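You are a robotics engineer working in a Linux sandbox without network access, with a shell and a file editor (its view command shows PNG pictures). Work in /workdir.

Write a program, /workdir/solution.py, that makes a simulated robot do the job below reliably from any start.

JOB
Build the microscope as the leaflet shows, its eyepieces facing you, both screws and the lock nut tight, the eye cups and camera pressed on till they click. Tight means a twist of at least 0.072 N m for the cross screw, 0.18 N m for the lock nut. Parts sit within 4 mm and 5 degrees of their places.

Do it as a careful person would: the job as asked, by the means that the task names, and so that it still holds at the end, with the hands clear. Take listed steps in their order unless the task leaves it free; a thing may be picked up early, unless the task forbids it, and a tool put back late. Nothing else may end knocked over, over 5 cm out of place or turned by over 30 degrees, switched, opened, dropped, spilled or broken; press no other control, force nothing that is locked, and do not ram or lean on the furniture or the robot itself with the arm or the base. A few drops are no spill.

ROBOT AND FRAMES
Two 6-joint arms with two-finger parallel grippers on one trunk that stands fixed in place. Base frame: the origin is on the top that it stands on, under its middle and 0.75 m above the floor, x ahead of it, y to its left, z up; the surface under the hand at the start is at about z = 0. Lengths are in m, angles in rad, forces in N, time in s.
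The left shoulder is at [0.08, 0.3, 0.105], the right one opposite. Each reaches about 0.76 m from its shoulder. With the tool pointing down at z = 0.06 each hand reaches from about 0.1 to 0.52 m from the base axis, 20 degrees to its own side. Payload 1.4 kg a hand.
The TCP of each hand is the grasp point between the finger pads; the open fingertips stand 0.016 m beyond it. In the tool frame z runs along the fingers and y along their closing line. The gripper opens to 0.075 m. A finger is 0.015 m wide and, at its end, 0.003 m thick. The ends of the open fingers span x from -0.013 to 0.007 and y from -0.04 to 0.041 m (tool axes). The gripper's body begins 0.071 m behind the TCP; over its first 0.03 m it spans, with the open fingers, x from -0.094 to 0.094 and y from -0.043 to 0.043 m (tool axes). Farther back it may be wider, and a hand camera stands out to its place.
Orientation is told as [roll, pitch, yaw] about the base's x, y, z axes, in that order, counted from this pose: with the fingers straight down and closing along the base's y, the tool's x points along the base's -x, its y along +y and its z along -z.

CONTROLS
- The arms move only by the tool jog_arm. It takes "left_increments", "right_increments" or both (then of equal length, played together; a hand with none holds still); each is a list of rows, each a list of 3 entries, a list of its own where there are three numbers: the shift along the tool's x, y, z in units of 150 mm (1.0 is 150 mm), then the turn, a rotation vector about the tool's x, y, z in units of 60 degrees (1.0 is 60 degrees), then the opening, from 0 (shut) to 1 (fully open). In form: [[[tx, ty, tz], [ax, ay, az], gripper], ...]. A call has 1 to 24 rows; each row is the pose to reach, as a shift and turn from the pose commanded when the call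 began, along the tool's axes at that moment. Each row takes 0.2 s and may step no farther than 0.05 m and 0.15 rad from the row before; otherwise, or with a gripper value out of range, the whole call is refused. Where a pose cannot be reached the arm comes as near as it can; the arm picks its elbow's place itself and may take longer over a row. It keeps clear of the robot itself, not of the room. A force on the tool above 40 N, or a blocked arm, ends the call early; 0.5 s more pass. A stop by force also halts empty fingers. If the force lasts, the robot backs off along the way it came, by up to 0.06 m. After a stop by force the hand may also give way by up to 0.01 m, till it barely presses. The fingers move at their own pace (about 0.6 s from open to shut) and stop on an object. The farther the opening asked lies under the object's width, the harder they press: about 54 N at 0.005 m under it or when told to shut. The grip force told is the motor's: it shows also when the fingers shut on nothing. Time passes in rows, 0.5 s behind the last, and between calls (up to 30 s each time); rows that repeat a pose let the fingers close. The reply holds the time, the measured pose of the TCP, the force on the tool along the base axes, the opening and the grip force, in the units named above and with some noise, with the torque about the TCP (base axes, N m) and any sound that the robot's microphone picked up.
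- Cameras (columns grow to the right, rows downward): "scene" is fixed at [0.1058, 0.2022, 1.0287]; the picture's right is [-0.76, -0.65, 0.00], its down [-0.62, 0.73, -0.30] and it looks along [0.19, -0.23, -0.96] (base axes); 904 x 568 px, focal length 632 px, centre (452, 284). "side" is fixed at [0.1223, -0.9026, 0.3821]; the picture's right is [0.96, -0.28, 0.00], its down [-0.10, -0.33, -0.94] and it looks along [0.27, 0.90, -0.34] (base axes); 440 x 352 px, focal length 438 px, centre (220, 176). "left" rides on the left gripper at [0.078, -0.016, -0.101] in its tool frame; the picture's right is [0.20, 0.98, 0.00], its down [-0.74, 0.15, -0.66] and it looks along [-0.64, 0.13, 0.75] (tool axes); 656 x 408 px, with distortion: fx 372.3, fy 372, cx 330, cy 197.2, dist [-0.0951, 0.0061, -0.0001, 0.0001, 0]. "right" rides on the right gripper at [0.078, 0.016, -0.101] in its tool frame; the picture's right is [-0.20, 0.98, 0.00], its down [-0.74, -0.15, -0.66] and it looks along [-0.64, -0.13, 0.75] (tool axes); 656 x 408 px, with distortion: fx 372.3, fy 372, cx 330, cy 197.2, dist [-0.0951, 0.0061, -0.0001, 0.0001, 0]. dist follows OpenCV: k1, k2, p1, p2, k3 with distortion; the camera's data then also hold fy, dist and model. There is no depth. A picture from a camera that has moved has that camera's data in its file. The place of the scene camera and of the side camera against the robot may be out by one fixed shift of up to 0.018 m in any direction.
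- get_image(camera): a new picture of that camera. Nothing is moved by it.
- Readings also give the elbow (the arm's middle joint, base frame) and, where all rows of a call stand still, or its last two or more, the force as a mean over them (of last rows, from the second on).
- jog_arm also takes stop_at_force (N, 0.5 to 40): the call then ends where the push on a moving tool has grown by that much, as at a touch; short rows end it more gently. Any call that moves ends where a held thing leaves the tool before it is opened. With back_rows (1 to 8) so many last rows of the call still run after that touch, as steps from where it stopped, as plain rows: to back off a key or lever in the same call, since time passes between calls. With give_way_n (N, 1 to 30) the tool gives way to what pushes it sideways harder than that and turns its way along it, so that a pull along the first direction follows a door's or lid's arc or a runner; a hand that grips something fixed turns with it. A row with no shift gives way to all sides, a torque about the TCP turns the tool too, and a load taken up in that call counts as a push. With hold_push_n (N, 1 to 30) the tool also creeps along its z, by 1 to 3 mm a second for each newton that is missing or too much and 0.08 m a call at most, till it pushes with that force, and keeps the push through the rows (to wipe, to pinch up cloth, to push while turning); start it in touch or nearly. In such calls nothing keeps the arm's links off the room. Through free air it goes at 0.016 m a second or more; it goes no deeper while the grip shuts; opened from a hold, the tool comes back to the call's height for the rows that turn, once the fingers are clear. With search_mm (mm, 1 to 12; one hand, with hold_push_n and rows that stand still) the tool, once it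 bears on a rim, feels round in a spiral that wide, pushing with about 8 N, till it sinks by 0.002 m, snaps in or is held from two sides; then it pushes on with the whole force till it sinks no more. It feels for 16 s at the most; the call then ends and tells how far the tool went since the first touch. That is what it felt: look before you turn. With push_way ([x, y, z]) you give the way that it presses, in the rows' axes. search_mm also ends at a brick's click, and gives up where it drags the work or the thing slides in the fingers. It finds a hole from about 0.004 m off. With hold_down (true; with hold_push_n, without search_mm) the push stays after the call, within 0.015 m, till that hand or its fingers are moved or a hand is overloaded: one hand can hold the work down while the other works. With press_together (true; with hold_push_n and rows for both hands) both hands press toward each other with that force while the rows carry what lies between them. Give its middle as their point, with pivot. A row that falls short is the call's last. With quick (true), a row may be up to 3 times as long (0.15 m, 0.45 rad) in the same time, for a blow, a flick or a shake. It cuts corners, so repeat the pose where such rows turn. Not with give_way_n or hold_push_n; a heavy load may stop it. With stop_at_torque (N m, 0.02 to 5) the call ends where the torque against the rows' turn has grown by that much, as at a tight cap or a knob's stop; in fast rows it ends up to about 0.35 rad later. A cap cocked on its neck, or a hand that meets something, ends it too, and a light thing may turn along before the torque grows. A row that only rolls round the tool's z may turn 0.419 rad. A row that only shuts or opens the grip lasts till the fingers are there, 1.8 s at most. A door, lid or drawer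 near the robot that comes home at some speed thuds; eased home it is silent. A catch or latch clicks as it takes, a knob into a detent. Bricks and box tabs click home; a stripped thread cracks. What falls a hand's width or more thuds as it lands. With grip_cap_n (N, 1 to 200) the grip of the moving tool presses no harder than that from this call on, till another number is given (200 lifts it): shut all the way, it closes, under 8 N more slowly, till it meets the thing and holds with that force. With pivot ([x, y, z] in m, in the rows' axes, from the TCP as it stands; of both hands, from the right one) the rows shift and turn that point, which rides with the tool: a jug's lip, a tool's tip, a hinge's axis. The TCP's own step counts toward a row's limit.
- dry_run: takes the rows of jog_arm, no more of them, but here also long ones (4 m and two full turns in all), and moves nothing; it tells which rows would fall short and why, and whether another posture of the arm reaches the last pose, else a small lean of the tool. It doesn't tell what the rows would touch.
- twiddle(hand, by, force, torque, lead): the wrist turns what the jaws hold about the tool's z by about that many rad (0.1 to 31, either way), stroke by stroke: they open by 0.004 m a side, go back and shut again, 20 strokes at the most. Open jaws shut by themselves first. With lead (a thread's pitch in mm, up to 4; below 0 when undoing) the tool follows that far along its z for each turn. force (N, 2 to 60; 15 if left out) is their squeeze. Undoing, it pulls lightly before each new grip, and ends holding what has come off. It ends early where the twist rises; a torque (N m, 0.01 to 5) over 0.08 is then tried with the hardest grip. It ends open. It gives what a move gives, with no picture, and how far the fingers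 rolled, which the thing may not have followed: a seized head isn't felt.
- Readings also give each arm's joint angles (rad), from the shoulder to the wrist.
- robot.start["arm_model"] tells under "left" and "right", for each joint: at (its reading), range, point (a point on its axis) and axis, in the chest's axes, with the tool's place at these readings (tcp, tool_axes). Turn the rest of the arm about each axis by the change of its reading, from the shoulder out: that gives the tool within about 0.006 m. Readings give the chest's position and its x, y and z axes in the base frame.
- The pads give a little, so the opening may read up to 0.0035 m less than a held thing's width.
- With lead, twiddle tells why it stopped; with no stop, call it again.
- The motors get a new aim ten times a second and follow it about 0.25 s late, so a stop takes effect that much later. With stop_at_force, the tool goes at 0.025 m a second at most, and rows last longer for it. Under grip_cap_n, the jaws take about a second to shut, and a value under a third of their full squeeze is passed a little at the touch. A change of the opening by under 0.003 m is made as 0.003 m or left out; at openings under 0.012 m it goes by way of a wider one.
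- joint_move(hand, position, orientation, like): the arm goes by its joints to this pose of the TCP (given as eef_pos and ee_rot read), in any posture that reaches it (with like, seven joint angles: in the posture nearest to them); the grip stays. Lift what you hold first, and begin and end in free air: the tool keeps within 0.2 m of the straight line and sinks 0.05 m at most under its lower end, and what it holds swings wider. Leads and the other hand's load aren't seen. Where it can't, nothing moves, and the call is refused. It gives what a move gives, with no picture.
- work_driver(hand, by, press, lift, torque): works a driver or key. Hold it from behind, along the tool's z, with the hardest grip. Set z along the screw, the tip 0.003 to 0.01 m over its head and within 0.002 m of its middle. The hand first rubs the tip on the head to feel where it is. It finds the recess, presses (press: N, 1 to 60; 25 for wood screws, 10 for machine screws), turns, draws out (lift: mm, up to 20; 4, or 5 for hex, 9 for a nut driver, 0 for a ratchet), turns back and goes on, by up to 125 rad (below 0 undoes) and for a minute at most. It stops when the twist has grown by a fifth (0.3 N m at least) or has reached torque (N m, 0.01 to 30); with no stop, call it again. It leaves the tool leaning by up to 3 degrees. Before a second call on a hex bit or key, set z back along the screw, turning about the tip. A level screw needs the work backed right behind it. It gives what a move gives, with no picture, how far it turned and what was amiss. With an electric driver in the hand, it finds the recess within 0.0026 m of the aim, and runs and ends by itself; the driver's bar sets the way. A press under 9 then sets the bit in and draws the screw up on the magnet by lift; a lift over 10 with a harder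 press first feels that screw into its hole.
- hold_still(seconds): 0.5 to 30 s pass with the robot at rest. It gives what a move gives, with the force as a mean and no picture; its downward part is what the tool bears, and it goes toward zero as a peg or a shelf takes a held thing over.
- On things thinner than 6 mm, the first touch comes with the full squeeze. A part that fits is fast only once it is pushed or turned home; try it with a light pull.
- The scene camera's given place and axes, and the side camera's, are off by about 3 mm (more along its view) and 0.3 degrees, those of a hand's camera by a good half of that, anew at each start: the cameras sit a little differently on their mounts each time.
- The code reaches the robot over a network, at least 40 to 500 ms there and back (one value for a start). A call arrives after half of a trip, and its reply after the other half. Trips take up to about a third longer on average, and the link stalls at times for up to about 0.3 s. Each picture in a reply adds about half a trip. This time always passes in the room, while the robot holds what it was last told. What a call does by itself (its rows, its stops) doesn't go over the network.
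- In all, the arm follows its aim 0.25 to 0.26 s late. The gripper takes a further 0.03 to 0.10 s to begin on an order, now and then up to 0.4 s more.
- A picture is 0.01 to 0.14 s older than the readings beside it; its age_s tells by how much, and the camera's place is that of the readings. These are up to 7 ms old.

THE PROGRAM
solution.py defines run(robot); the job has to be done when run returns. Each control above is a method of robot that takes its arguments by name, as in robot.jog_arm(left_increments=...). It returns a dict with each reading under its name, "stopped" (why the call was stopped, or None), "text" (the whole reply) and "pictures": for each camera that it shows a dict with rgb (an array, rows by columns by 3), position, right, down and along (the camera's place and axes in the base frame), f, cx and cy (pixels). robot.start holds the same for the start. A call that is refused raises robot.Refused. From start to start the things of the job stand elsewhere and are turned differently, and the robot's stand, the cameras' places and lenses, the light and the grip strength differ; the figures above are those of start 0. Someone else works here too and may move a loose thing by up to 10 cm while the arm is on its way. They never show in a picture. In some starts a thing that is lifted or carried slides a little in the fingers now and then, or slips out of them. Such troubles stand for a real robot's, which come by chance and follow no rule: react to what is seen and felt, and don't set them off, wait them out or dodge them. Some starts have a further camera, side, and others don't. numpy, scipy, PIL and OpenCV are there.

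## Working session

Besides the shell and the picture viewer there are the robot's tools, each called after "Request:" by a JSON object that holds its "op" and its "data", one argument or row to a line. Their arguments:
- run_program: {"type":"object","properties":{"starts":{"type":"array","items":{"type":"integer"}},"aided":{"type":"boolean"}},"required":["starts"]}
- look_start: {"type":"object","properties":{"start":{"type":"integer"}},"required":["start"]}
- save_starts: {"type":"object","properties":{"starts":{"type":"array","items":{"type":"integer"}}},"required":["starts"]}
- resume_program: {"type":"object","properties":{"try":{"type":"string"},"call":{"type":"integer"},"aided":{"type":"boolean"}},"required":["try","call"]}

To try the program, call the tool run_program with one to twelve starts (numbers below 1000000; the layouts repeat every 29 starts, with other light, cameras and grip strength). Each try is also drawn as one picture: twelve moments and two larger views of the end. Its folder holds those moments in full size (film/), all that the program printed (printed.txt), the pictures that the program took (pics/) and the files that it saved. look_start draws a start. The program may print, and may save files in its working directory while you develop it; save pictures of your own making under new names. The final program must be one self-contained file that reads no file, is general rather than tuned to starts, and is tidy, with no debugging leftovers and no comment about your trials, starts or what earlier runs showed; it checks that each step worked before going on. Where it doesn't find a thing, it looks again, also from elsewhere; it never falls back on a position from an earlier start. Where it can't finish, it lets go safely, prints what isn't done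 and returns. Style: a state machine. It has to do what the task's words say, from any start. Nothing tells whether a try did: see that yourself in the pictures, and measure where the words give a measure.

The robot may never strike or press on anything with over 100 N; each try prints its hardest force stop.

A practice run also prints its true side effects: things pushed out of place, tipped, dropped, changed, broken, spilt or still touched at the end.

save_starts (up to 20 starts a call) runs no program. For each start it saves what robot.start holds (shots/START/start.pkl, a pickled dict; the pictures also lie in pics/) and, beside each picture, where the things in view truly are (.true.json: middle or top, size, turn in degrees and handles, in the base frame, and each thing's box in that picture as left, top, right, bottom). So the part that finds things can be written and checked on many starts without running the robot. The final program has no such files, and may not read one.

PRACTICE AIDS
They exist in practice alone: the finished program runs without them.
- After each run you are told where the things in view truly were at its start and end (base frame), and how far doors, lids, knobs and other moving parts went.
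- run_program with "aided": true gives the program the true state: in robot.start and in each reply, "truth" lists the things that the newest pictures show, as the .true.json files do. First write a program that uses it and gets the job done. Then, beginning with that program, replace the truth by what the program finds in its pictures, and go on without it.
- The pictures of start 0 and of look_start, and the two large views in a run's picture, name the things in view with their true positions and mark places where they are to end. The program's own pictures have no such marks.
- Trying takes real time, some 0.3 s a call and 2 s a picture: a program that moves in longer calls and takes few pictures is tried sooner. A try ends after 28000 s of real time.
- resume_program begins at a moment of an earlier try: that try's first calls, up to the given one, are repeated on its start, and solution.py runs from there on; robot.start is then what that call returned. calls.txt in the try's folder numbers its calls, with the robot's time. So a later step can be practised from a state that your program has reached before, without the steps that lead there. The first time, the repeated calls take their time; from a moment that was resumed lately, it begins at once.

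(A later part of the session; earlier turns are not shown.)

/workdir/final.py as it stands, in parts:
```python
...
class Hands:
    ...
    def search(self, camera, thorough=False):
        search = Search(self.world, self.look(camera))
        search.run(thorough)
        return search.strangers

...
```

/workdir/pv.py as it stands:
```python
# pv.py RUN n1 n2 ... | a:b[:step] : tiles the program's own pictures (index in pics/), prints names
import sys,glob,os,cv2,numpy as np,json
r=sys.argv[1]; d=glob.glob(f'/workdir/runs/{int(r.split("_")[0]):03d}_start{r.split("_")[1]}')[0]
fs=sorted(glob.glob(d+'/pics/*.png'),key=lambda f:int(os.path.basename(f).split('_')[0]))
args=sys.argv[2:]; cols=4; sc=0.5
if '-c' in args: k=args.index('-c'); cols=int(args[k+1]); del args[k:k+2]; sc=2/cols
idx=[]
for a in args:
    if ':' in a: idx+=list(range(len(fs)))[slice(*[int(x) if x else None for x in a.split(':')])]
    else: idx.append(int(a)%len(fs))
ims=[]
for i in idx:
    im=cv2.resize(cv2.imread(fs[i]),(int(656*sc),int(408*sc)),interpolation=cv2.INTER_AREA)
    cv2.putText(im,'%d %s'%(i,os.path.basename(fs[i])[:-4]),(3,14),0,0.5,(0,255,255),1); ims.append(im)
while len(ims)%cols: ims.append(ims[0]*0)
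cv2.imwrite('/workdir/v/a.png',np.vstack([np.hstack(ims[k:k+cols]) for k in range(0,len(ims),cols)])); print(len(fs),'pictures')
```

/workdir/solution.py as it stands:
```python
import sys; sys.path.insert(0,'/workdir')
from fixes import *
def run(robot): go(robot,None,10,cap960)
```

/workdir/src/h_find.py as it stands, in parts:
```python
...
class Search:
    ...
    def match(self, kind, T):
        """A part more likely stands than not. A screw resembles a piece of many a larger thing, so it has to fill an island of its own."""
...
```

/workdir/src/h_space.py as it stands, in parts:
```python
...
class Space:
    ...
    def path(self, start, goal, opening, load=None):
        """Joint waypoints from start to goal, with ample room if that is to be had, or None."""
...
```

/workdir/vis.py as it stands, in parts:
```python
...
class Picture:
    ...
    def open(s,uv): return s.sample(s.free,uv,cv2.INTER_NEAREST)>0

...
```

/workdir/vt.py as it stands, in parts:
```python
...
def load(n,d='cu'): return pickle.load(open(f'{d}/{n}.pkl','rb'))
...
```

```bash
cd /workdir; cat > t108.py <<'EOF'
import glob,re,sys,collections
rows=[]
for f in sorted(glob.glob('runs/07[6-9]*/log.txt')+glob.glob('runs/08*/log.txt')):
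    cur=None
    for l in open(f):
        if ' errand ' in l:
            cur=None
            if 'screw screw True' in l: cur=[f.split('/')[1].replace('_start','_')+':'+l.split()[0]]; rows.append(cur)
        elif cur:
            w=l.split()
            if len(w)<2: continue
            if w[1] in('seen','hover'):
                v=[float(x) for x in re.findall(r'-?[\d.]+',l.split(w[1])[1])[:3]]
                cur.append('| h%.1f'%((v[0]**2+v[1]**2)**.5) if w[1]=='hover' else '%.1f/%.1f'%((v[0]**2+v[1]**2)**.5,v[2]))
            elif w[1]=='wiggled': cur.append('W')
            elif 'since the first' in l: cur.append('F')
            elif 'TROUBLE' in l: cur.append('T:'+l.strip()[-14:]); cur=None
            elif w[1]=='firm': cur.append('ok'); cur=None
easy=[r for r in rows if len(r)>2 and 'W' not in r]
print(len(easy),'direct; ok',sum(r[-1]=='ok' for r in easy),'lateral',sorted(float(r[2].split('/')[0]) for r in easy)[-12:])
for r in rows:
    if 'W' in r or (len(r)>2 and r[-1]!='ok'): print(' '.join(r)[:230])
EOF
python3 t108.py
```

```text
78 direct; ok 77 lateral [0.9, 0.9, 1.0, 1.0, 1.1, 1.1, 1.2, 1.3, 1.3, 1.5, 1.6, 2.9]
078_60:477 | h0.1 2.3/1.1 W 4.1/1.3 F 6.3/-5.3 | h0.2 3.1/0.0 W 4.8/-0.6 F 0.6/-5.5 0.8/-6.1 ok
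078_72:265 | h0.4 1.5/-1.5 W 1.6/-1.4 F 0.7/-0.8 | h1.1 2.1/-1.6 W 1.9/-1.6 F 1.2/-1.6 | h0.3 0.4/-1.5 W 0.5/-1.6 F 1.5/-0.9 | h1.5 1.5/-1.5 W 1.9/-1.5 F 1.3/-0.9 | h13.7 14.7/4.9 W 16.0/4.9 F 16.5/4.8 | h4.0 3.7/4.7 W 4.8/4.8 F 4
078_83:434 | h0.1 1.7/-0.2 W 4.2/0.4 F 2.1/-6.0 1.6/-6.8 ok
080_65:180 | h0.3 2.5/-1.1 W 4.1/-1.0 F 8.2/-1.4 | h0.4 1.1/-1.4 W 2.2/-1.4 F 1.0/-5.8 6.9/6.7 | h1.2 1.0/-6.6 0.9/-7.9 ok
080_74:405 | h0.1 2.6/0.5 W 6.1/0.6 F 5.6/0.6 | h3.6 3.7/-3.1 2.5/-7.6 ok
082_1021:221 | h0.2 1.3/1.1 W 0.9/-5.7 1.3/-7.3 ok
082_1023:236 | h0.2 0.5/-5.6 0.6/-7.3 T: not get tight
082_1024:271 | h0.2 1.4/-2.3 W 1.6/-6.4 1.9/-7.2 ok
082_1024:436 | h1.0 2.9/-0.0 W 4.8/0.1 F 7.5/-1.6 | h5.0 2.7/-3.3 2.6/-6.3 T: not get tight
082_1028:216 | h1.6 2.4/1.0 W 4.2/1.0 F 6.5/-5.4 | h0.2 0.9/0.2 W 3.6/-0.0 F 6.2/-5.9 | h0.8 3.3/-0.0 W 5.3/-5.7 F 5.8/-5.7 | h1.0 1.4/-4.6 0.8/-6.8 ok
083_1016:237 | h0.1 2.2/0.8 W 4.8/1.2 F 1.3/-5.1 0.9/-6.6 ok
083_1019:212 | h0.2 1.2/0.4 W 2.6/0.6 F 1.7/-4.9 0.7/-6.5 ok
083_1042:584 | h0.4 2.5/0.3 W 5.5/0.3 F 5.7/-0.7 | h1.7 1.0/-0.4 W 3.1/-0.2 F 2.2/-1.7 | h0.4 0.6/-1.3 W 2.6/-1.3 F 10.6/-6.6 | h0.8 0.8/-5.0 1.2/-5.1 T:crew should be
083_1043:154 | h0.2 0.3/-4.6 1.1/-4.5 | h0.4 1.0/-4.5 1.0/-4.5 | h0.9 4.0/0.7 W 6.9/0.7 F 9.9/0.6 | h4.4 3.9/-4.7 3.4/-4.4 | h1.2 0.9/0.0 W 3.9/-0.0 F 4.2/-4.0 | h0.8 1.5/-3.1 1.6/-3.2 | h0.2 0.9/-3.0 1.6/-3.2 T:does not go in
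085_100:225 | h2.0 2.4/0.5 W 4.8/0.7 F 6.4/0.6 | h3.8 2.9/0.3 W 2.2/-0.2 F 4.2/-4.8 | h1.0 0.7/-5.5 1.2/-6.5 T:crew should be
085_109:406 | h0.3 1.1/-0.0 W 3.5/0.2 F 6.2/0.0 | h0.7 0.8/-5.0 1.6/-7.9 ok
```

```bash
cd /workdir; python3 pv.py 84_109 170:190:1 -c 5; awk '$1>=828 && $1<=890 {printf "%s:%.0f:%s ", $1,$2,substr($4,1,1)}' runs/084_start109/calls.txt; cp v/a.png v/b.png; python3 pv.py 84_109 196 200 201 202 203 204 -c 3; python3 - <<'EOF'
import glob,json,os
fs=sorted(glob.glob('/workdir/runs/084_start109/pics/*.json'),key=lambda f:int(os.path.basename(f).split('_')[0]))
for i in range(176,205):
    d=json.load(open(fs[i])); print(i,[round(x*1000,1) for x in d['position']],[round(x,3) for x in d['along']])
EOF
```

```text
205 pictures
828:1424:g 829:1426:j 830:1426:g 831:1427:j 832:1428:j 833:1429:j 834:1430:j 835:1430:j 836:1430:g 837:1433:j 838:1433:g 839:1435:j 840:1435:g 841:1437:j 842:1437:g 843:1439:j 844:1439:g 845:1440:j 846:1441:j 847:1441:j 848:1441:g 849:1442:j 850:1443:j 851:1444:j 852:1444:g 853:1445:j 854:1446:j 855:1447:j 856:1447:j 857:1450:j 858:1450:g 859:1452:j 860:1452:g 861:1454:j 862:1454:g 863:1455:j 864:1456:g 865:1456:j 866:1457:j 867:1458:j 868:1459:j 869:1459:g 870:1460:j 871:1461:j 872:1461:j 873:1462:j 874:1462:g 875:1463:j 876:1464:j 877:1465:j 878:1466:j 879:1466:j 880:1468:j 881:1468:g 882:1470:j 883:1470:g 884:1472:j 885:1472:g 886:1474:j 887:1474:g 888:1475:j 889:1476:j 890:1477:j 205 pictures
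176 [395.8, -47.0, 322.7] [0.092, -0.204, -0.975]
177 [397.1, -47.4, 343.8] [0.067, -0.21, -0.975]
178 [398.5, -47.1, 348.4] [0.053, -0.199, -0.979]
179 [398.0, -47.2, 348.9] [0.054, -0.2, -0.978]
180 [398.6, -47.2, 348.7] [0.053, -0.199, -0.979]
181 [398.4, -49.0, 338.6] [0.057, -0.202, -0.978]
182 [394.1, -48.1, 321.1] [0.101, -0.201, -0.975]
183 [394.1, -47.2, 347.4] [0.085, -0.204, -0.975]
184 [396.9, -47.4, 349.1] [0.067, -0.203, -0.977]
185 [400.1, -47.3, 346.6] [0.066, -0.2, -0.978]
186 [398.7, -48.3, 346.2] [0.063, -0.196, -0.979]
187 [397.1, -48.1, 336.8] [0.076, -0.197, -0.977]
188 [387.8, -47.1, 325.7] [0.149, -0.201, -0.968]
189 [390.6, -47.9, 333.6] [0.108, -0.211, -0.972]
190 [395.4, -48.2, 350.5] [0.075, -0.209, -0.975]
191 [395.2, -48.2, 345.7] [0.077, -0.205, -0.976]
192 [395.5, -46.8, 347.7] [0.076, -0.203, -0.976]
193 [394.2, -46.0, 341.4] [0.096, -0.206, -0.974]
194 [393.8, -45.4, 340.0] [0.098, -0.211, -0.973]
195 [387.2, -46.8, 330.3] [0.142, -0.207, -0.968]
196 [376.6, -47.2, 321.5] [0.227, -0.199, -0.953]
197 [379.7, -47.5, 330.8] [0.19, -0.206, -0.96]
198 [391.2, -48.8, 347.2] [0.107, -0.192, -0.976]
199 [393.3, -49.1, 345.3] [0.114, -0.184, -0.976]
200 [392.0, -50.7, 346.2] [0.111, -0.182, -0.977]
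201 [391.5, -50.3, 340.0] [0.116, -0.186, -0.976]
202 [387.0, -48.0, 322.6] [0.157, -0.195, -0.968]
203 [393.3, -49.1, 332.8] [0.091, -0.207, -0.974]
204 [402.4, -51.3, 337.8] [-0.019, -0.199, -0.98]
```

View /workdir/v/b.png

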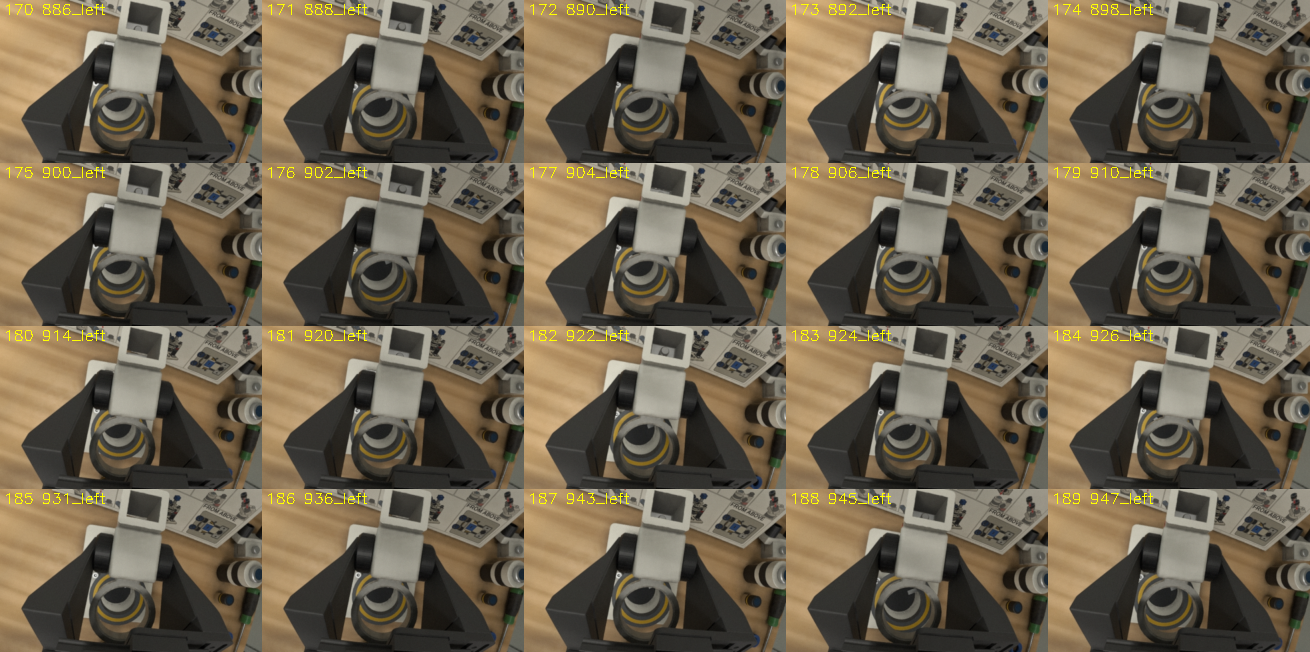

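View /workdir/v/a.png

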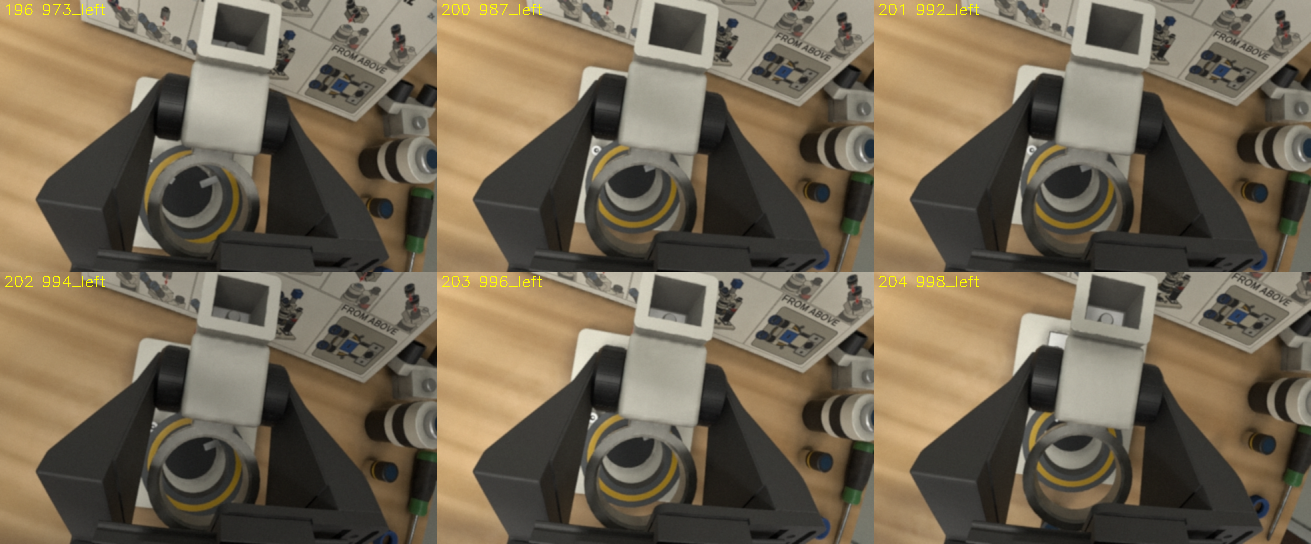

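```bash
cd /workdir; cat > t109.py <<'EOF'
import glob,re,sys,collections
rows=[]
for f in sorted(glob.glob('runs/07[0-9]*/log.txt')+glob.glob('runs/08*/log.txt')):
    cur=None
    for l in open(f):
        if ' errand ' in l:
            cur=None
            m=re.match(r'\d+ errand (long spacer|ring lamp|short spacer|focus arm|zoom barrel) .* True (.*)',l)
            if m: g=m.group(2).split(); cur=[f.split('/')[1].replace('_start','_')+':'+l.split()[0],m.group(1)[:5],g[6],g[8],g[9]]; rows.append(cur)
        elif cur:
            w=l.split()
            if len(w)<2: continue
            if w[1] in('slid','rocked','hover'):
                v=[float(x) for x in re.findall(r'-?[\d.]+',l.split(w[1])[1])[:9]]
                cur.append('| h' if w[1]=='hover' else '%s%.0f(%.1f,%.1f;%.0fN)'%(w[1][0],v[2],v[3],v[4],v[8]))
            elif 'TROUBLE' in l: cur.append('T:'+l.strip()[-14:]); cur=None
print(len(rows))
for r in rows:
    s=' '.join(r)
    if ' r' in s[22:] and re.search(r' r-?\d',s) or re.search(r's\d+\([^)]*\) \| h',s): print(s[:260])
EOF
python3 t109.py; grep -n "def leading" -B1 -A12 src/f_belief.py
```

```text
233
078_58:1171 focus l l33 w66 | h s33(3.5,0.2;14N) s33(5.6,-0.5;18N) | h s18(1.1,0.7;1N)
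080_62:966 focus r l27 w66 | h s31(3.0,0.6;22N) s30(3.9,1.7;29N) | h
082_1021:568 long  l l57 w32 | h s123(-0.1,-0.8;2N) s97(-0.2,-1.2;4N) s70(0.1,-1.6;6N) s49(0.3,-2.4;6N) s36(0.5,-3.7;13N) r26(0.1,-2.3;2N) s12(0.1,-1.8;4N) s12(0.3,-2.9;12N) r8(0.1,-1.7;7N) s7(0.1,-1.6;9N) r5(0.0,-1.1;7N)
082_1023:840 short r l33 w32 | h s37(-0.9,-1.3;5N) s30(-2.1,-5.0;21N) r9(-0.8,-1.8;-1N) s1(-1.1,-1.9;4N)
082_1023:903 focus r l27 w66 | h s14(0.4,1.2;5N) s14(0.9,1.8;21N) r-1(-1.0,1.1;2N) s-1(-1.0,1.1;-1N)
082_1026:910 ring  r l45 w36 | h s67(3.6,0.1;29N) | h s50(-0.1,0.7;1N) s20(0.6,0.4;-0N) s9(0.9,0.6;-1N) s1(1.6,0.5;4N)
082_1028:952 ring  r l45 w36 | h s52(0.4,-0.6;1N) s24(0.4,-0.8;-0N) s9(0.2,-0.8;2N) s3(-0.2,-1.0;3N) s3(-0.3,-1.1;9N) r2(-1.3,-0.8;4N) s2(-0.9,-1.1;8N)
082_1028:1094 focus r l27 w66 | h s16(-0.6,0.6;1N) s3(0.5,0.2;9N) s4(0.8,0.5;10N) r3(0.6,0.0;9N) s3(0.8,0.3;11N) r3(0.6,0.5;5N) s3(0.8,0.7;10N) r3(0.6,0.6;10N)
082_1029:804 ring  l l45 w36 | h s56(0.4,0.0;2N) s49(2.5,-0.7;19N) r28(-0.8,0.1;1N) s8(-1.7,0.0;-1N) s3(-1.5,-0.0;0N) s3(-1.5,-0.1;3N) r4(-1.4,-0.0;4N) s4(-1.1,0.2;5N) r4(-1.6,-0.3;5N)
082_1029:907 short r l33 w32 | h s9(0.0,-4.3;17N) r-0(0.1,-2.8;6N) s-0(0.1,-3.6;8N)
082_1029:958 focus l l33 w66 | h s20(0.8,0.0;7N) s20(0.9,-0.7;10N) r5(-0.2,-0.2;-1N) s0(0.1,-0.0;3N)
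082_1035:883 focus r l27 w66 | h s20(1.1,-1.0;12N) s19(1.3,-1.5;17N) r7(-0.1,-0.4;-0N) s6(0.2,-0.8;12N) r0(0.0,-0.6;5N) s-0(0.2,-0.8;4N)
083_1019:657 long  r l45 w32 | h s123(0.4,0.1;2N) s94(0.4,-0.6;1N) s66(0.3,-1.0;0N) s39(-0.0,-1.2;2N) s13(-0.1,-1.9;2N) s4(-0.1,-2.7;5N) s3(-0.1,-3.4;6N) r2(-0.3,-3.3;3N) s2(-0.2,-3.6;4N)
083_1019:885 focus r l27 w66 | h s19(0.9,0.9;12N) s19(1.2,1.4;17N) r5(-0.0,0.1;-1N) s1(0.4,-0.1;1N)
083_1022:792 ring  r l45 w36 | h s52(0.8,0.3;4N) s26(-0.8,0.5;3N) s11(-0.6,0.6;3N) s4(-0.5,1.0;6N) s3(-0.3,1.1;9N) r-9(-2.8,0.5;9N) s-7(-3.1,1.2;-8N) T:mp is not home
083_1024:762 short r l27 w32 | h s40(0.2,-1.2;7N) s20(-0.5,-3.3;12N) s14(-0.8,-4.0;10N) r6(-0.9,-3.0;-1N) s0(-0.9,-4.0;7N)
083_1025:901 ring  r l45 w36 | h s54(1.2,0.1;3N) s28(1.5,0.4;5N) s24(2.5,-0.0;21N) r6(-0.4,0.3;-1N) s0(-0.3,0.3;4N)
083_1032:1064 ring  r l45 w36 | h s46(0.4,-0.3;1N) s16(0.2,-0.6;2N) s9(0.9,-0.5;19N) r-2(-0.9,-0.2;2N) s-4(-1.2,-0.2;-4N)
083_1032:1135 short r l33 w32 | h s57(2.1,-4.2;21N) | h s55(1.5,-4.8;20N) | h s51(0.0,-4.3;19N) | h s49(0.4,-2.8;14N) | h s39(0.5,0.6;6N) s18(0.9,-0.5;9N) s17(1.5,-1.5;14N) r8(0.8,0.1;4N) s7(1.3,-1.1;9N) r1(0.9,-0.3;2N) s1(1.0,-0.4;6N)
083_1032:1265 focus r l27 w66 | h s28(2.5,-0.8;20N) | h s12(-0.9,1.0;4N) s2(-0.8,0.6;2N)
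083_1040:638 long  r l45 w32 | h s128(0.5,-1.4;4N) s104(-0.2,-1.6;4N) s75(-0.0,-2.3;1N) s48(0.0,-3.0;1N) s21(0.1,-3.3;2N) s13(0.3,-4.1;6N) s6(0.4,-4.9;6N) r1(0.9,-4.2;4N) s1(1.1,-4.7;7N)
083_1040:862 focus r l39 w66 | h s24(1.0,0.9;17N) s24(2.0,1.1;19N) r4(-0.8,-0.1;-1N) s-0(-0.5,-0.1;6N)
083_1041:736 ring  r l45 w36 | h s50(0.2,1.0;2N) s45(2.3,1.1;19N) r24(-1.7,1.0;-0N) s10(-1.4,0.9;1N) s2(-0.9,0.8;3N)
083_1043:822 ring  r l45 w36 | h s47(0.5,1.9;8N) s25(0.5,2.0;15N) s24(1.9,2.2;26N) r12(2.0,1.5;-0N) s4(3.0,1.9;18N) s5(3.5,2.1;17N) r7(3.2,1.4;18N) s4(2.9,1.6;17N) r6(3.4,2.1;17N)
085_109:744 short l l39 w36 | h s49(4.1,0.0;12N) | h s44(3.1,0.6;11N) s43(7.4,0.6;17N) r11(2.1,1.3;2N) s4(3.0,0.8;4N) s1(3.5,0.9;4N)
152-
153:    def leading(self, q, point, force):
154-        """How far the command must lead the soft joints for a point of the tool to push with a force."""
155-        force = forward(self.hand, q)[:3, :3].T @ force
156-        return joint_motions(self.hand, q).T @ np.r_[force, np.cross(point, force)] * (1 / STIFFNESS + self.give.x)
157-
158-    @property
159-    def droop(self):
160-        return self.give.x * (0, 4, 4, 0.5, 0, 0) + self.PLAY * np.array([0, 1, 1, 1, 0, 0])
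161-
162-    @property
163-    def T(self):
164-        return self.at(self.q)
165-
```

```bash
cd /workdir; cp /tmp/sol_084.py solution.py; wc -l src/*.py; df -h . | tail -1
```

```text
   129 src/a_geom.py
   187 src/b_shape.py
   231 src/c_parts.py
   216 src/d_picture.py
   127 src/e_kin.py
   184 src/f_belief.py
   307 src/g_world.py
   290 src/h_find.py
   178 src/h_space.py
   428 src/i_plan.py
   172 src/j_arm.py
   330 src/k_hands.py
   262 src/l_fit.py
   156 src/m_turn.py
    97 src/n_base.py
   281 src/o_job.py
  3575 total
/dev/vda        252G   41G   41G  51% /
```

```bash
cd /workdir; cat src/o_job.py; cat src/l_fit.py
```

```text
from n_base import *
# ---------------------------------------------------------------------------------------------
# The job, as a state machine. Each state is a method that gives the next one.

SHADING_STEP, HEAD_STEP = (next(step for step in STEPS if step.kind is kind) for kind in (LAMP, HEAD))


class Job:
    MOST_TROUBLES, MOST_ERRANDS, MOST_TRIES = 12, 25, 4

    def __init__(self, robot):
        self.robot, self.hands = robot, Hands(robot)
        self.world = self.hands.world
        self.built, self.tries, self.undone = {"base": self.world.base}, collections.Counter(), []
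        self.errand = self.trouble = None
        self.troubles = self.errands = 0
        self.state = self.survey

    @property
    def step(self):
        return next((step for step in STEPS if step.name not in self.built), None)

    @property
    def carrier(self):
        return self.built[self.step.carrier]

    @property
    def parts(self):
        """The things that may serve for the step in hand."""
        return [thing for thing in self.world.things if thing.kind is self.step.kind and thing not in self.built.values()]

    @property
    def fitted(self):
        """The part that has been put in its place but not yet accepted."""
        return next((thing for thing in self.parts if thing.known and thing.parent is self.carrier), None)

    @property
    def askew(self):
        """The first step whose part may have spun out of line."""
        for step in STEPS:
            thing = self.built.get(step.name)
            if step.spins and thing and self.tries["straightening", step.name] < self.MOST_TRIES:
                if abs(step.offset(thing)[5]) + math.sqrt(thing.doubt(thing.parent)[5, 5]) > 3 * DEG:
                    return step
        return None

    @property
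    def missed(self):
        """A part that may have been moved or knocked off, as pictures have lacked it."""
        tops = [t for t in self.built.values() if t.kind in (CLIP, CUP, CAMERA) and self.tries["verifying", t] < 1]
        return next((thing for thing in self.world.movable() + tops if thing.misses > 1 and thing.known), None)

    def step_of(self, thing):
        return next((step for step in STEPS if thing and self.built.get(step.name) is thing), None)

    def run(self):
        while self.state:
            try:
                self.state = self.state()
            except (Trouble, self.robot.Refused) as trouble:
                note("TROUBLE", trouble)
                self.trouble, self.troubles = trouble, self.troubles + getattr(trouble, "weight", 1)
                self.state = self.recover if self.troubles < self.MOST_TROUBLES else self.give_up
            checkpoint(self)

    def survey(self):
        self.hands.survey()
        return self.plan

    def plan(self):
        world, step = self.world, self.step
        self.need([world.base])
        if self.missed:
            return self.verify
        if step is FACING_STEP and not self.fitted and world.askance() and self.errands < self.MOST_ERRANDS:
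            return self.face
        if self.askew:
            return self.straighten
        if step is None:
            return self.finish
        if self.fitted:
            return self.check
        return self.stage if step.kind in (COLUMN, LONG, BARREL) else self.fetch

    def verify(self):
        """Looks for a missed part. A built one counts as come off only if it turns up on the table."""
        thing, step = self.missed, self.step_of(self.missed)
        self.tries["verifying", thing] += 1
        if step is None:
            if not self.hands.finds_in_place(thing):
                raise Lost(thing)
        elif not self.hands.finds_in_seat(thing, step, self.built[step.carrier]):
            if self.hands.finds_on_table(thing, step, self.built[step.carrier]):
                del self.built[step.name]
        thing.misses = 0
        return self.plan

    def stage(self):
        """Before the microscope grows, brings in the parts that would be out of reach in their turn."""
        for thing in sorted(self.world.movable(), key=lambda thing: self.tries["staging", thing]):
            if thing not in self.parts and self.tries["staging", thing] < 3 * self.MOST_TRIES and not stays_in_reach(self.world, thing):
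                self.errand = rescue(self.world, thing)
                self.tries["staging", thing] += 1 if self.errand else self.MOST_TRIES
                note("errand staging", thing.kind.name, self.errand and (self.errand.thing.kind.name, desc(self.errand.pick), desc(self.errand.goal), self.errand.goal.T[:2, 3]))
                if self.errand:
                    return self.take
                self.hands.search_at(0.75 * thing.T[:3, 3] + 0.25 * ROOT["right"], 0.26)
                return self.plan
        return self.fetch

    def fetch(self):
        self.need(self.parts)
        errand = (self.step.thread and self.tries["clearing"] < self.MOST_TRIES
                  and Turning(self.hands, self.step, self.carrier, self.parts[0]).clearing())
        self.tries["clearing"] += bool(errand)
        self.tries["fetching"] += 1
        return self.start(errand or Fetching(self.world, self.step, self.carrier).errand(self.tries["fetching"] < self.MOST_TRIES))

    def need(self, things):
        if not any(thing.known for thing in things):
            self.hands.find(things[:1], things[0].T[:2, 3])
            if not things[0].known:
                raise Stuck("no %s is found" % things[0].kind.name)

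    def start(self, errand):
        self.errand, self.errands = errand, self.errands + 1
        if errand is None or self.errands > self.MOST_ERRANDS:
            raise Stuck("there is no way to get at the %s" % self.step.name)
        note("errand", self.step.name, errand.thing.kind.name, errand.fits, desc(errand.pick), desc(errand.goal), errand.goal.T[:2, 3])
        return self.take

    def face(self):
        """Turns the base to face the robot, once the parts round it are cleared away."""
        facing = Facing(self.hands, self.built["column"])
        errand = facing.clearing()
        if errand:
            return self.start(errand)
        self.errands += 1
        facing.stroke()
        if self.world.askance():
            return self.plan
        self.errands = self.troubles = 0
        self.tries["facing"] += 1
        return self.face if self.world.askance(8) and self.tries["facing"] < 3 else self.plan

    def take(self):
        if self.errand.pick.grip.pull is not None:
            self.hands.draw_in(self.errand.thing, self.errand.pick)
            return self.plan
        self.hands.pick(self.errand.thing, self.errand.pick)
        return self.fit if self.errand.fits else self.set_down

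    def set_down(self):
        self.hands.put(self.errand.goal)
        return self.plan

    def fit(self):
        fitting = Fitting(self.hands, self.step, self.carrier, self.errand.goal)
        self.tries["fetching"] = 0
        fitting.insert()
        fitting.let_go()
        self.trouble = None
        return self.check

    def check(self):
        """Looks whether the part sits in its place. One that doesn't is taken off and fitted anew."""
        step, thing = self.step, self.fitted
        self.hands.examine(thing, step)
        if self.askew:
            return self.straighten
        if not step.is_home(thing, self.world.clicked):
            thing.loosen(loosely(thing.shape, 1 * MM, np.array([2, 2, 0.1])))
            self.hands.examine(thing, step, 2)
        if not step.is_home(thing, self.world.clicked):
            thing.rise = (self.carrier.T @ step.seat)[:3, 2] * (max(step.depth - step.offset(thing)[2], 0) + HOVER)
            thing.attach(None)
            raise Trouble("the %s is not home" % step.name)
        if step.clicks and not self.world.clicked:
            return self.press
        return self.turn if step.thread else self.accept

    def press(self):
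        step, thing = self.step, self.fitted
        self.tries["pressing", step.name] += 1
        if self.tries["pressing", step.name] > self.MOST_TRIES:
            self.undone.append("the click of the " + step.name)
            return self.accept
        Pressing(self.hands, step, thing).run()
        HEAD_STEP.seat_in_belief(self.carrier)
        thing.loosen(spread(0.7 * MM, 0.1))
        return self.check

    def turn(self):
        Turning(self.hands, self.step, self.carrier, self.fitted).run(self.trouble is not None)
        return self.accept

    def accept(self):
        step, thing = self.step, self.fitted
        step.seat_in_belief(thing)
        self.built[step.name], self.trouble, self.troubles, self.errands = thing, None, 0, 0
        self.world.refused.clear()
        self.world.thudded = False
        self.tries.clear()
        for other in self.built.values() if self.step is SHADING_STEP else ():
            other.loosen(other.spin())
        return self.plan

    def straighten(self):
        step = self.askew
        thing = self.built[step.name]
        self.tries["straightening", step.name] += 1
        self.hands.examine(thing, step, 1)
        stance = abs(step.offset(thing)[5]) > 2 * DEG and turning_stance(self.world, thing, -step.offset(thing)[5])
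        note("straighten", step.name, step.offset(thing), stance and desc(stance))
        if stance:
            self.hands.seize(thing, stance)
            fitting = Fitting(self.hands, step, self.built[step.carrier], stance)
            fitting.straighten()
            fitting.let_go()
            self.hands.examine(thing, step, 1)
            step.seat_in_belief(thing)
        return self.plan

    def recover(self):
        if isinstance(self.trouble, Lost):
            self.seek(self.trouble.thing)
        elif isinstance(self.trouble, Stuck):
            self.world.refused.clear()
            self.doubt_parts()
            self.hands.look_round()
        self.empty_hands()
        return self.plan

    def doubt_parts(self):
        for thing in self.parts if self.step else ():
            if thing.known and thing.loose and not self.hands.finds_in_place(thing):
                self.hands.forget(thing)

    def seek(self, thing):
        if thing not in self.built.values() or len(self.built) == 1:
            over_seat = thing.parent and thing in self.parts and norm((inv(self.carrier.T @ self.step.seat) @ thing.T)[:2, 3]) < 0.02
            self.hands.forget(thing)
            if not (over_seat and self.hands.finds_in_seat(thing, self.step, self.carrier)):
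                self.hands.find([thing], thing.T[:2, 3])

    def empty_hands(self):
        """Puts a held part back where it came from; a built one is let go where it is."""
        for arm in self.hands.arms.values():
            step = self.step_of(arm.held)
            if step:
                arm.held.attach(self.built[step.carrier])
                arm.grip(min(arm.tool.width + 7 * MM, FULL))
            elif arm.held:
                self.hands.put_away(arm, self.errand.pick)

    def give_up(self):
        for action in (self.empty_hands, self.hands.lower_and_open, self.hands.park_both):
            with contextlib.suppress(Trouble, self.robot.Refused):
                action()
        print("Stopped because %s." % self.trouble)
        return self.report

    def finish(self):
        self.hands.park_both()
        return self.report

    def report(self):
        for step in STEPS:
            if step.name not in self.built:
                self.undone.append("the " + step.name)
            elif step.spins and abs(step.offset(self.built[step.name])[5]) > 5 * DEG:
                self.undone.append("the heading of the " + step.name)
        print("Not done: %s." % ", ".join(self.undone) if self.undone else "The microscope is built.")


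def run(robot):
    Job(robot).run()


def checkpoint(job):
    pass
from k_hands import *
# ---------------------------------------------------------------------------------------------
# Fitting a held part into or over its seat.


class Fitting:
    ASIDE = np.array([(0, 0), (0, 0), (0.9, 0), (-0.9, 0), (0, 0.9), (0, -0.9), (0, 0)]) * MM

    def __init__(self, hands, step, carrier, stance):
        self.hands, self.world, self.step, self.carrier, self.stance = hands, hands.world, step, carrier, stance
        self.arm = hands.arms[stance.hand]
        self.thing, self.view = self.arm.held, None
        self.seat = step.seat @ min(step.kind.turns, key=lambda turn: norm(carrier.T @ step.seat @ turn - stance.T))

    @property
    def axis(self):
        return (self.carrier.T @ self.seat)[:3, 2]

    def goal(self, height, aside=(0, 0)):
        return self.carrier.T @ self.seat @ shift(*aside, height) @ ry(self.step.tilt) @ inv(self.thing.local)

    def offset(self):
        return twist(inv(self.carrier.T @ self.seat) @ self.thing.T)

    def look(self):
        """Near its seat, a part's shadow may be taken for it."""
        self.view = self.hands.look_at_load(self.arm, True)

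    def slipped(self):
        slip = twist(self.thing.local @ self.stance.grip.T)
        return norm(slip[:3]) > (3 * MM if self.stance.grip.squash else 7 * MM) or abs(slip[4]) > 12 * DEG

    def look_in_touch(self):
        """The wrist bends under a load, and the part may slide in the fingers."""
        tool = self.arm.tool
        tool.loosen(40 * tool.wobble())
        self.thing.loosen(loosely(self.thing.shape, 0.4 * MM, 0.7))
        self.carrier.loosen(self.carrier.play / 2)
        self.look()
        tool.loosen(40 * tool.wobble())

    def is_below(self, height):
        """Whether the part is seen to be in line with its seat and lower than a height."""
        self.look_in_touch()
        offset = self.offset()
        note("seen", offset - [0, 0, self.step.depth, 0, 0, 0], self.arm.force, height * 1000)
        unseen = self.view.lacks(self.carrier, 0.35) and self.view.support(self.carrier) < SEEN
        strayed = self.carrier.spins and (unseen or offset[2] < -4 * MM)
        return offset[2] < height and norm(offset[:2]) < 4 * MM and not strayed

    def insert(self):
        arm, step = self.arm, self.step
        self.world.clicked = self.world.thudded = False
        arm.travel(arm.joints_for(self.goal(step.depth + HOVER)))
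        view = self.hands.look_at_load(arm)
        note("load", self.thing.kind.name, view.quality.get(self.thing, 0.0), twist(self.thing.local @ self.stance.grip.T))
        if not view.lacks(self.thing, 0.3) and not self.slipped():
            arm.settle(self.goal(step.depth + HOVER), 2 * MM, self.thing.local[:3, 3], self.axis)
            if step.tilt:
                return self.dip()
            free = arm.force
            for attempt, aside in enumerate(self.ASIDE):
                self.hover(aside)
                if (arm.force - free) @ self.axis > 11:
                    break
                if self.enter(attempt) and self.slide():
                    return
                self.back_off(9 * MM)
                if self.slipped():
                    break
            self.back_off(HOVER)
        if self.slipped():
            raise Trouble("the %s has slid in the fingers" % step.name)
        self.world.refused.append((arm.hand, arm.tool.q))
        raise Trouble("the %s does not go in" % step.name)

    def back_off(self, height):
        self.arm.glide([pose(self.axis * max(self.step.depth + height - self.offset()[2], height / 2)) @ self.arm.tool.T], 4 * MM)
        self.look_in_touch()

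    def hover(self, aside):
        arm, depth = self.arm, self.step.depth
        arm.glide([self.goal(depth + 5 * MM, aside)], 4 * MM)
        for k in range(3):
            self.look()
            if k and norm(self.offset()[:2] - aside) < 0.45 * MM:
                break
            arm.settle(self.goal(depth + 2.7 * MM, aside), 0.3 * MM, self.thing.local[:3, 3], self.axis)
        note("hover", self.offset(), np.sqrt(np.diag(self.thing.doubt(self.carrier))), arm.force)

    def dip(self):
        """Dips the low edge of a flat part into its seat and pushes it against the seat's wall, which centres it."""
        self.hover(np.array([-2.5, 0]) * MM)
        self.arm.keep_aim(self.arm.tool.T)
        self.arm.glide([self.goal(self.step.depth + z * MM, (x * MM, 0)) for x, z in ((-2.5, -0.3), (0, -1.3), (3, -2.5))], 1 * MM)
        self.look_in_touch()
        note("dipped", self.offset(), self.arm.force)

    def enter(self, attempt):
        """Brings the part's end into the seat. A part that stops on the rim is moved round on it, unless the seat would spin."""
        arm, step = self.arm, self.step
        way = min(step.depth - step.short, 5 * MM)
        arm.keep_aim(arm.tool.T)
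        arm.glide([pose(self.axis * (step.depth - way - 2 * MM - self.offset()[2])) @ arm.tool.T], 1.5 * MM)
        note("probe", self.offset() - [0, 0, step.depth, 0, 0, 0], arm.force)
        height = step.depth - 0.55 * way
        if self.is_below(height):
            return True
        if self.carrier.spins and self.axis[2] < 0.9 or self.stance.grip.squash:
            return False
        self.wiggle(2 * MM)
        if self.is_below(height):
            return True
        if self.stance.grip.T[2, 3] < 45 * MM and step.depth > 10.5 * MM or attempt > 4:
            self.feel_round(3)
            return self.is_below(height)
        return False

    def wiggle(self, radius):
        """Moves the part round in small circles under the light push that it has."""
        arm, (x, y) = self.arm, (self.carrier.T @ self.seat)[:3, :2].T
        turns = [(radius * min(k / 6, 1, (19 - k) / 2), k * math.pi / 4) for k in range(1, 20)]
        arm.play([pose(r * (x * math.cos(a) + y * math.sin(a))) @ arm.aim for r, a in turns])
        note("wiggled")

    def feel_round(self, millimetres):
        arm = self.arm
        arm.play([arm.aim] * 2, hold_push_n=6, push_way=(arm.aim[:3, :3].T @ -self.axis).tolist(), search_mm=millimetres)
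        arm.aim = arm.told

    def slide(self):
        """Takes the part the rest of the way, and tells whether it got there."""
        arm, step = self.arm, self.step
        if step.depth > 0.03:
            return self.run_down()
        if self.offset()[2] > step.short + 8 * MM:
            arm.glide([self.goal(step.short + 5 * MM)], 3 * MM)
            if not self.is_below(step.short + 9 * MM):
                return False
        arm.glide([self.goal(step.short - 2 * MM)], 3 * MM)
        return self.is_below(step.short + (2.5 if not step.clicks else 3.4 if self.axis[2] < 0.9 else 5) * MM)

    def run_down(self):
        """A long seat guides the part by itself. A part that binds on the way is rocked free."""
        arm, binds = self.arm, 0
        while binds < 3:
            height = self.offset()[2]
            way = min(0.03, height - 8 * MM) if height > 0.018 else height + 2 * MM
            arm.glide([pose(-self.axis * way) @ arm.tool.T], 6 * MM if height > 0.018 else 3 * MM)
            self.look_in_touch()
            note("slid", self.offset(), arm.force)
            if self.offset()[2] < 2.5 * MM:
                return True
            if self.offset()[2] > height - way / 2:
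                if height > self.step.depth - 0.015:
                    return False
                binds += 1
                self.rock()
        return self.offset()[2] < min(0.045, self.step.depth - 0.02)

    def rock(self):
        """Lets the part's axis run round a narrow cone, under the push that it has."""
        arm, (x, y) = self.arm, (self.carrier.T @ self.seat)[:3, :2].T
        turns = [2.5 * DEG * min(k / 3, 1, (13 - k) / 2) * (x * math.cos(k * math.pi / 4) + y * math.sin(k * math.pi / 4)) for k in range(1, 14)]
        arm.play([about(apply(self.thing.T, (0, 0, 0.01)), nudge(np.r_[0, 0, 0, turn])) @ arm.aim for turn in turns])
        self.look_in_touch()
        note("rocked", self.offset(), arm.force)

    def straighten(self):
        """Turns a part that is in its seat to the right heading."""
        for _ in range(3):
            place = apply(self.thing.T, (0, 0, 0))
            self.arm.glide([about(place, nudge(np.r_[0, 0, 0, -self.axis * self.offset()[5]])) @ self.arm.tool.T], 2 * MM)
            self.arm.keep_aim(self.arm.tool.T)
            self.look_in_touch()
            note("straightened", self.offset(), self.arm.force)
            if abs(self.offset()[5]) < 1 * DEG:
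                break

    def let_go(self):
        """A part that spins would be turned by a wrist that springs back, so the hand first eases off."""
        arm, step = self.arm, self.step
        if step.spins:
            arm.glide([pose(self.axis * 0.5 * MM) @ arm.tool.T])
        self.hands.release(arm, self.stance, self.carrier)
        step.place(self.thing, self.carrier)
        self.hands.withdraw(arm, self.stance)


class Pressing:
    """Presses a part that sits on the head home with the fingertips."""

    OPENING, HEIGHT, FORCES = 26 * MM, 22 * MM, (5, 9, 13, 17, 21, 25, 29)

    def __init__(self, hands, step, thing):
        self.hands, self.step, self.thing, self.astray = hands, step, thing, False
        planner = Planner(hands.world, thing)
        stances = [s for s in planner.in_place() if planner.strain(s.hand, s.T @ shift(0, 0, self.HEIGHT) @ self.touching(s)) < math.inf]
        if not stances:
            raise Stuck("no hand has room to press the %s" % step.name)
        stance = min(stances, key=lambda s: s.cost + 10 * max(0.05 - self.room(s), 0) + 2 * abs((s.T @ s.grip.T)[:3, 2] @ thing.parent.T[:3, 0]))
        note("pressing", desc(stance), self.room(stance))
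        self.arm = hands.use(stance.hand)
        thing.relabel(stance.T)
        self.touch = self.touching(stance)

    def touching(self, stance):
        """The tool's pose against the part when the fingertips lie on its top."""
        corners = apply(stance.grip.T, TIP_CORNERS)
        tip = np.average(corners, 0, np.exp(-corners[:, 2] / MM))
        return pose(UP * self.thing.shape.high[2] - tip) @ stance.grip.T

    def room(self, stance):
        """How far the command stays from the joints' limits in a firm push."""
        tool = self.hands.world.tools[stance.hand]
        q = tool.rough_joints(stance.T @ shift(0, 0, 0.015) @ stance.grip.T)
        return -1.0 if q is None else joint_room(q + tool.leading(q, FINGERTIP, -24 * stance.T[:3, 2]))

    def goal(self, height):
        return self.thing.T @ shift(0, 0, height) @ self.touch

    def look(self):
        tool, head = self.arm.tool, self.thing.parent
        tool.loosen(40 * tool.wobble())
        head.loosen(head.play / 2)
        self.astray = self.hands.look(self.arm.hand).lacks(self.thing, 0.3)

    def run(self):
        """The fingertips creep ahead under the push, so each new try starts farther back."""
        arm, creep = self.arm, np.zeros(3)
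        arm.travel(arm.joints_for(self.goal(self.HEIGHT)), self.OPENING)
        for _ in range(3):
            aside = -creep * min(1, 11 * MM / (norm(creep) + 1e-9))
            for height, tolerance in ((12 * MM, 1.5 * MM), (4 * MM, 0.7 * MM)):
                self.hands.look(arm.hand)
                arm.glide([pose(aside) @ self.goal(height)], 5 * MM)
                arm.settle(pose(aside) @ self.goal(height), tolerance, FINGERTIP, self.thing.T[:3, 2])
            creep = self.push(aside) - aside
            if self.hands.world.clicked or self.astray or norm(creep) < 6 * MM:
                break
        arm.glide([self.goal(self.HEIGHT)])

    def push(self, aside):
        """Pushes harder and harder till the click is heard, and tells where on the part the fingertips were then.

        The push aims at the head's axis, or the head would spin."""
        arm, world = self.arm, self.hands.world
        start, axis, place = pose(aside) @ self.goal(-1 * MM), self.thing.T[:3, 2], self.thing.T[:3, 3]
        inward = unit((self.thing.parent.T[:3, 3] - apply(start, FINGERTIP)) * (1, 1, 0))
        way, against, pushes = inward * norm(axis[:2]) - UP * axis[2], np.zeros(3), []
        for force in self.FORCES:
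            pushes += [arm.command(pose(against) @ start, way * (force - less)) for less in (4, 2, 0)]
            going = arm.play(pushes[-3:] + pushes[-1:] * 2)
            self.look()
            drift, spot = self.thing.T[:3, 3] - place, apply(arm.tool.T - self.goal(0), FINGERTIP)
            drift, spot = (v - axis * (axis @ v) for v in (drift, spot))
            against -= 0.7 * drift
            note("pressed", force, self.step.offset(self.thing), drift * 1000, spot * 1000, arm.force)
            if world.clicked or self.astray or not going or max(norm(drift), norm(spot)) > 10 * MM:
                break
        arm.play(pushes[::-2] + [arm.command(pose(axis * height) @ start) for height in (0, 4 * MM, 10 * MM, 15 * MM)])
        return spot
```

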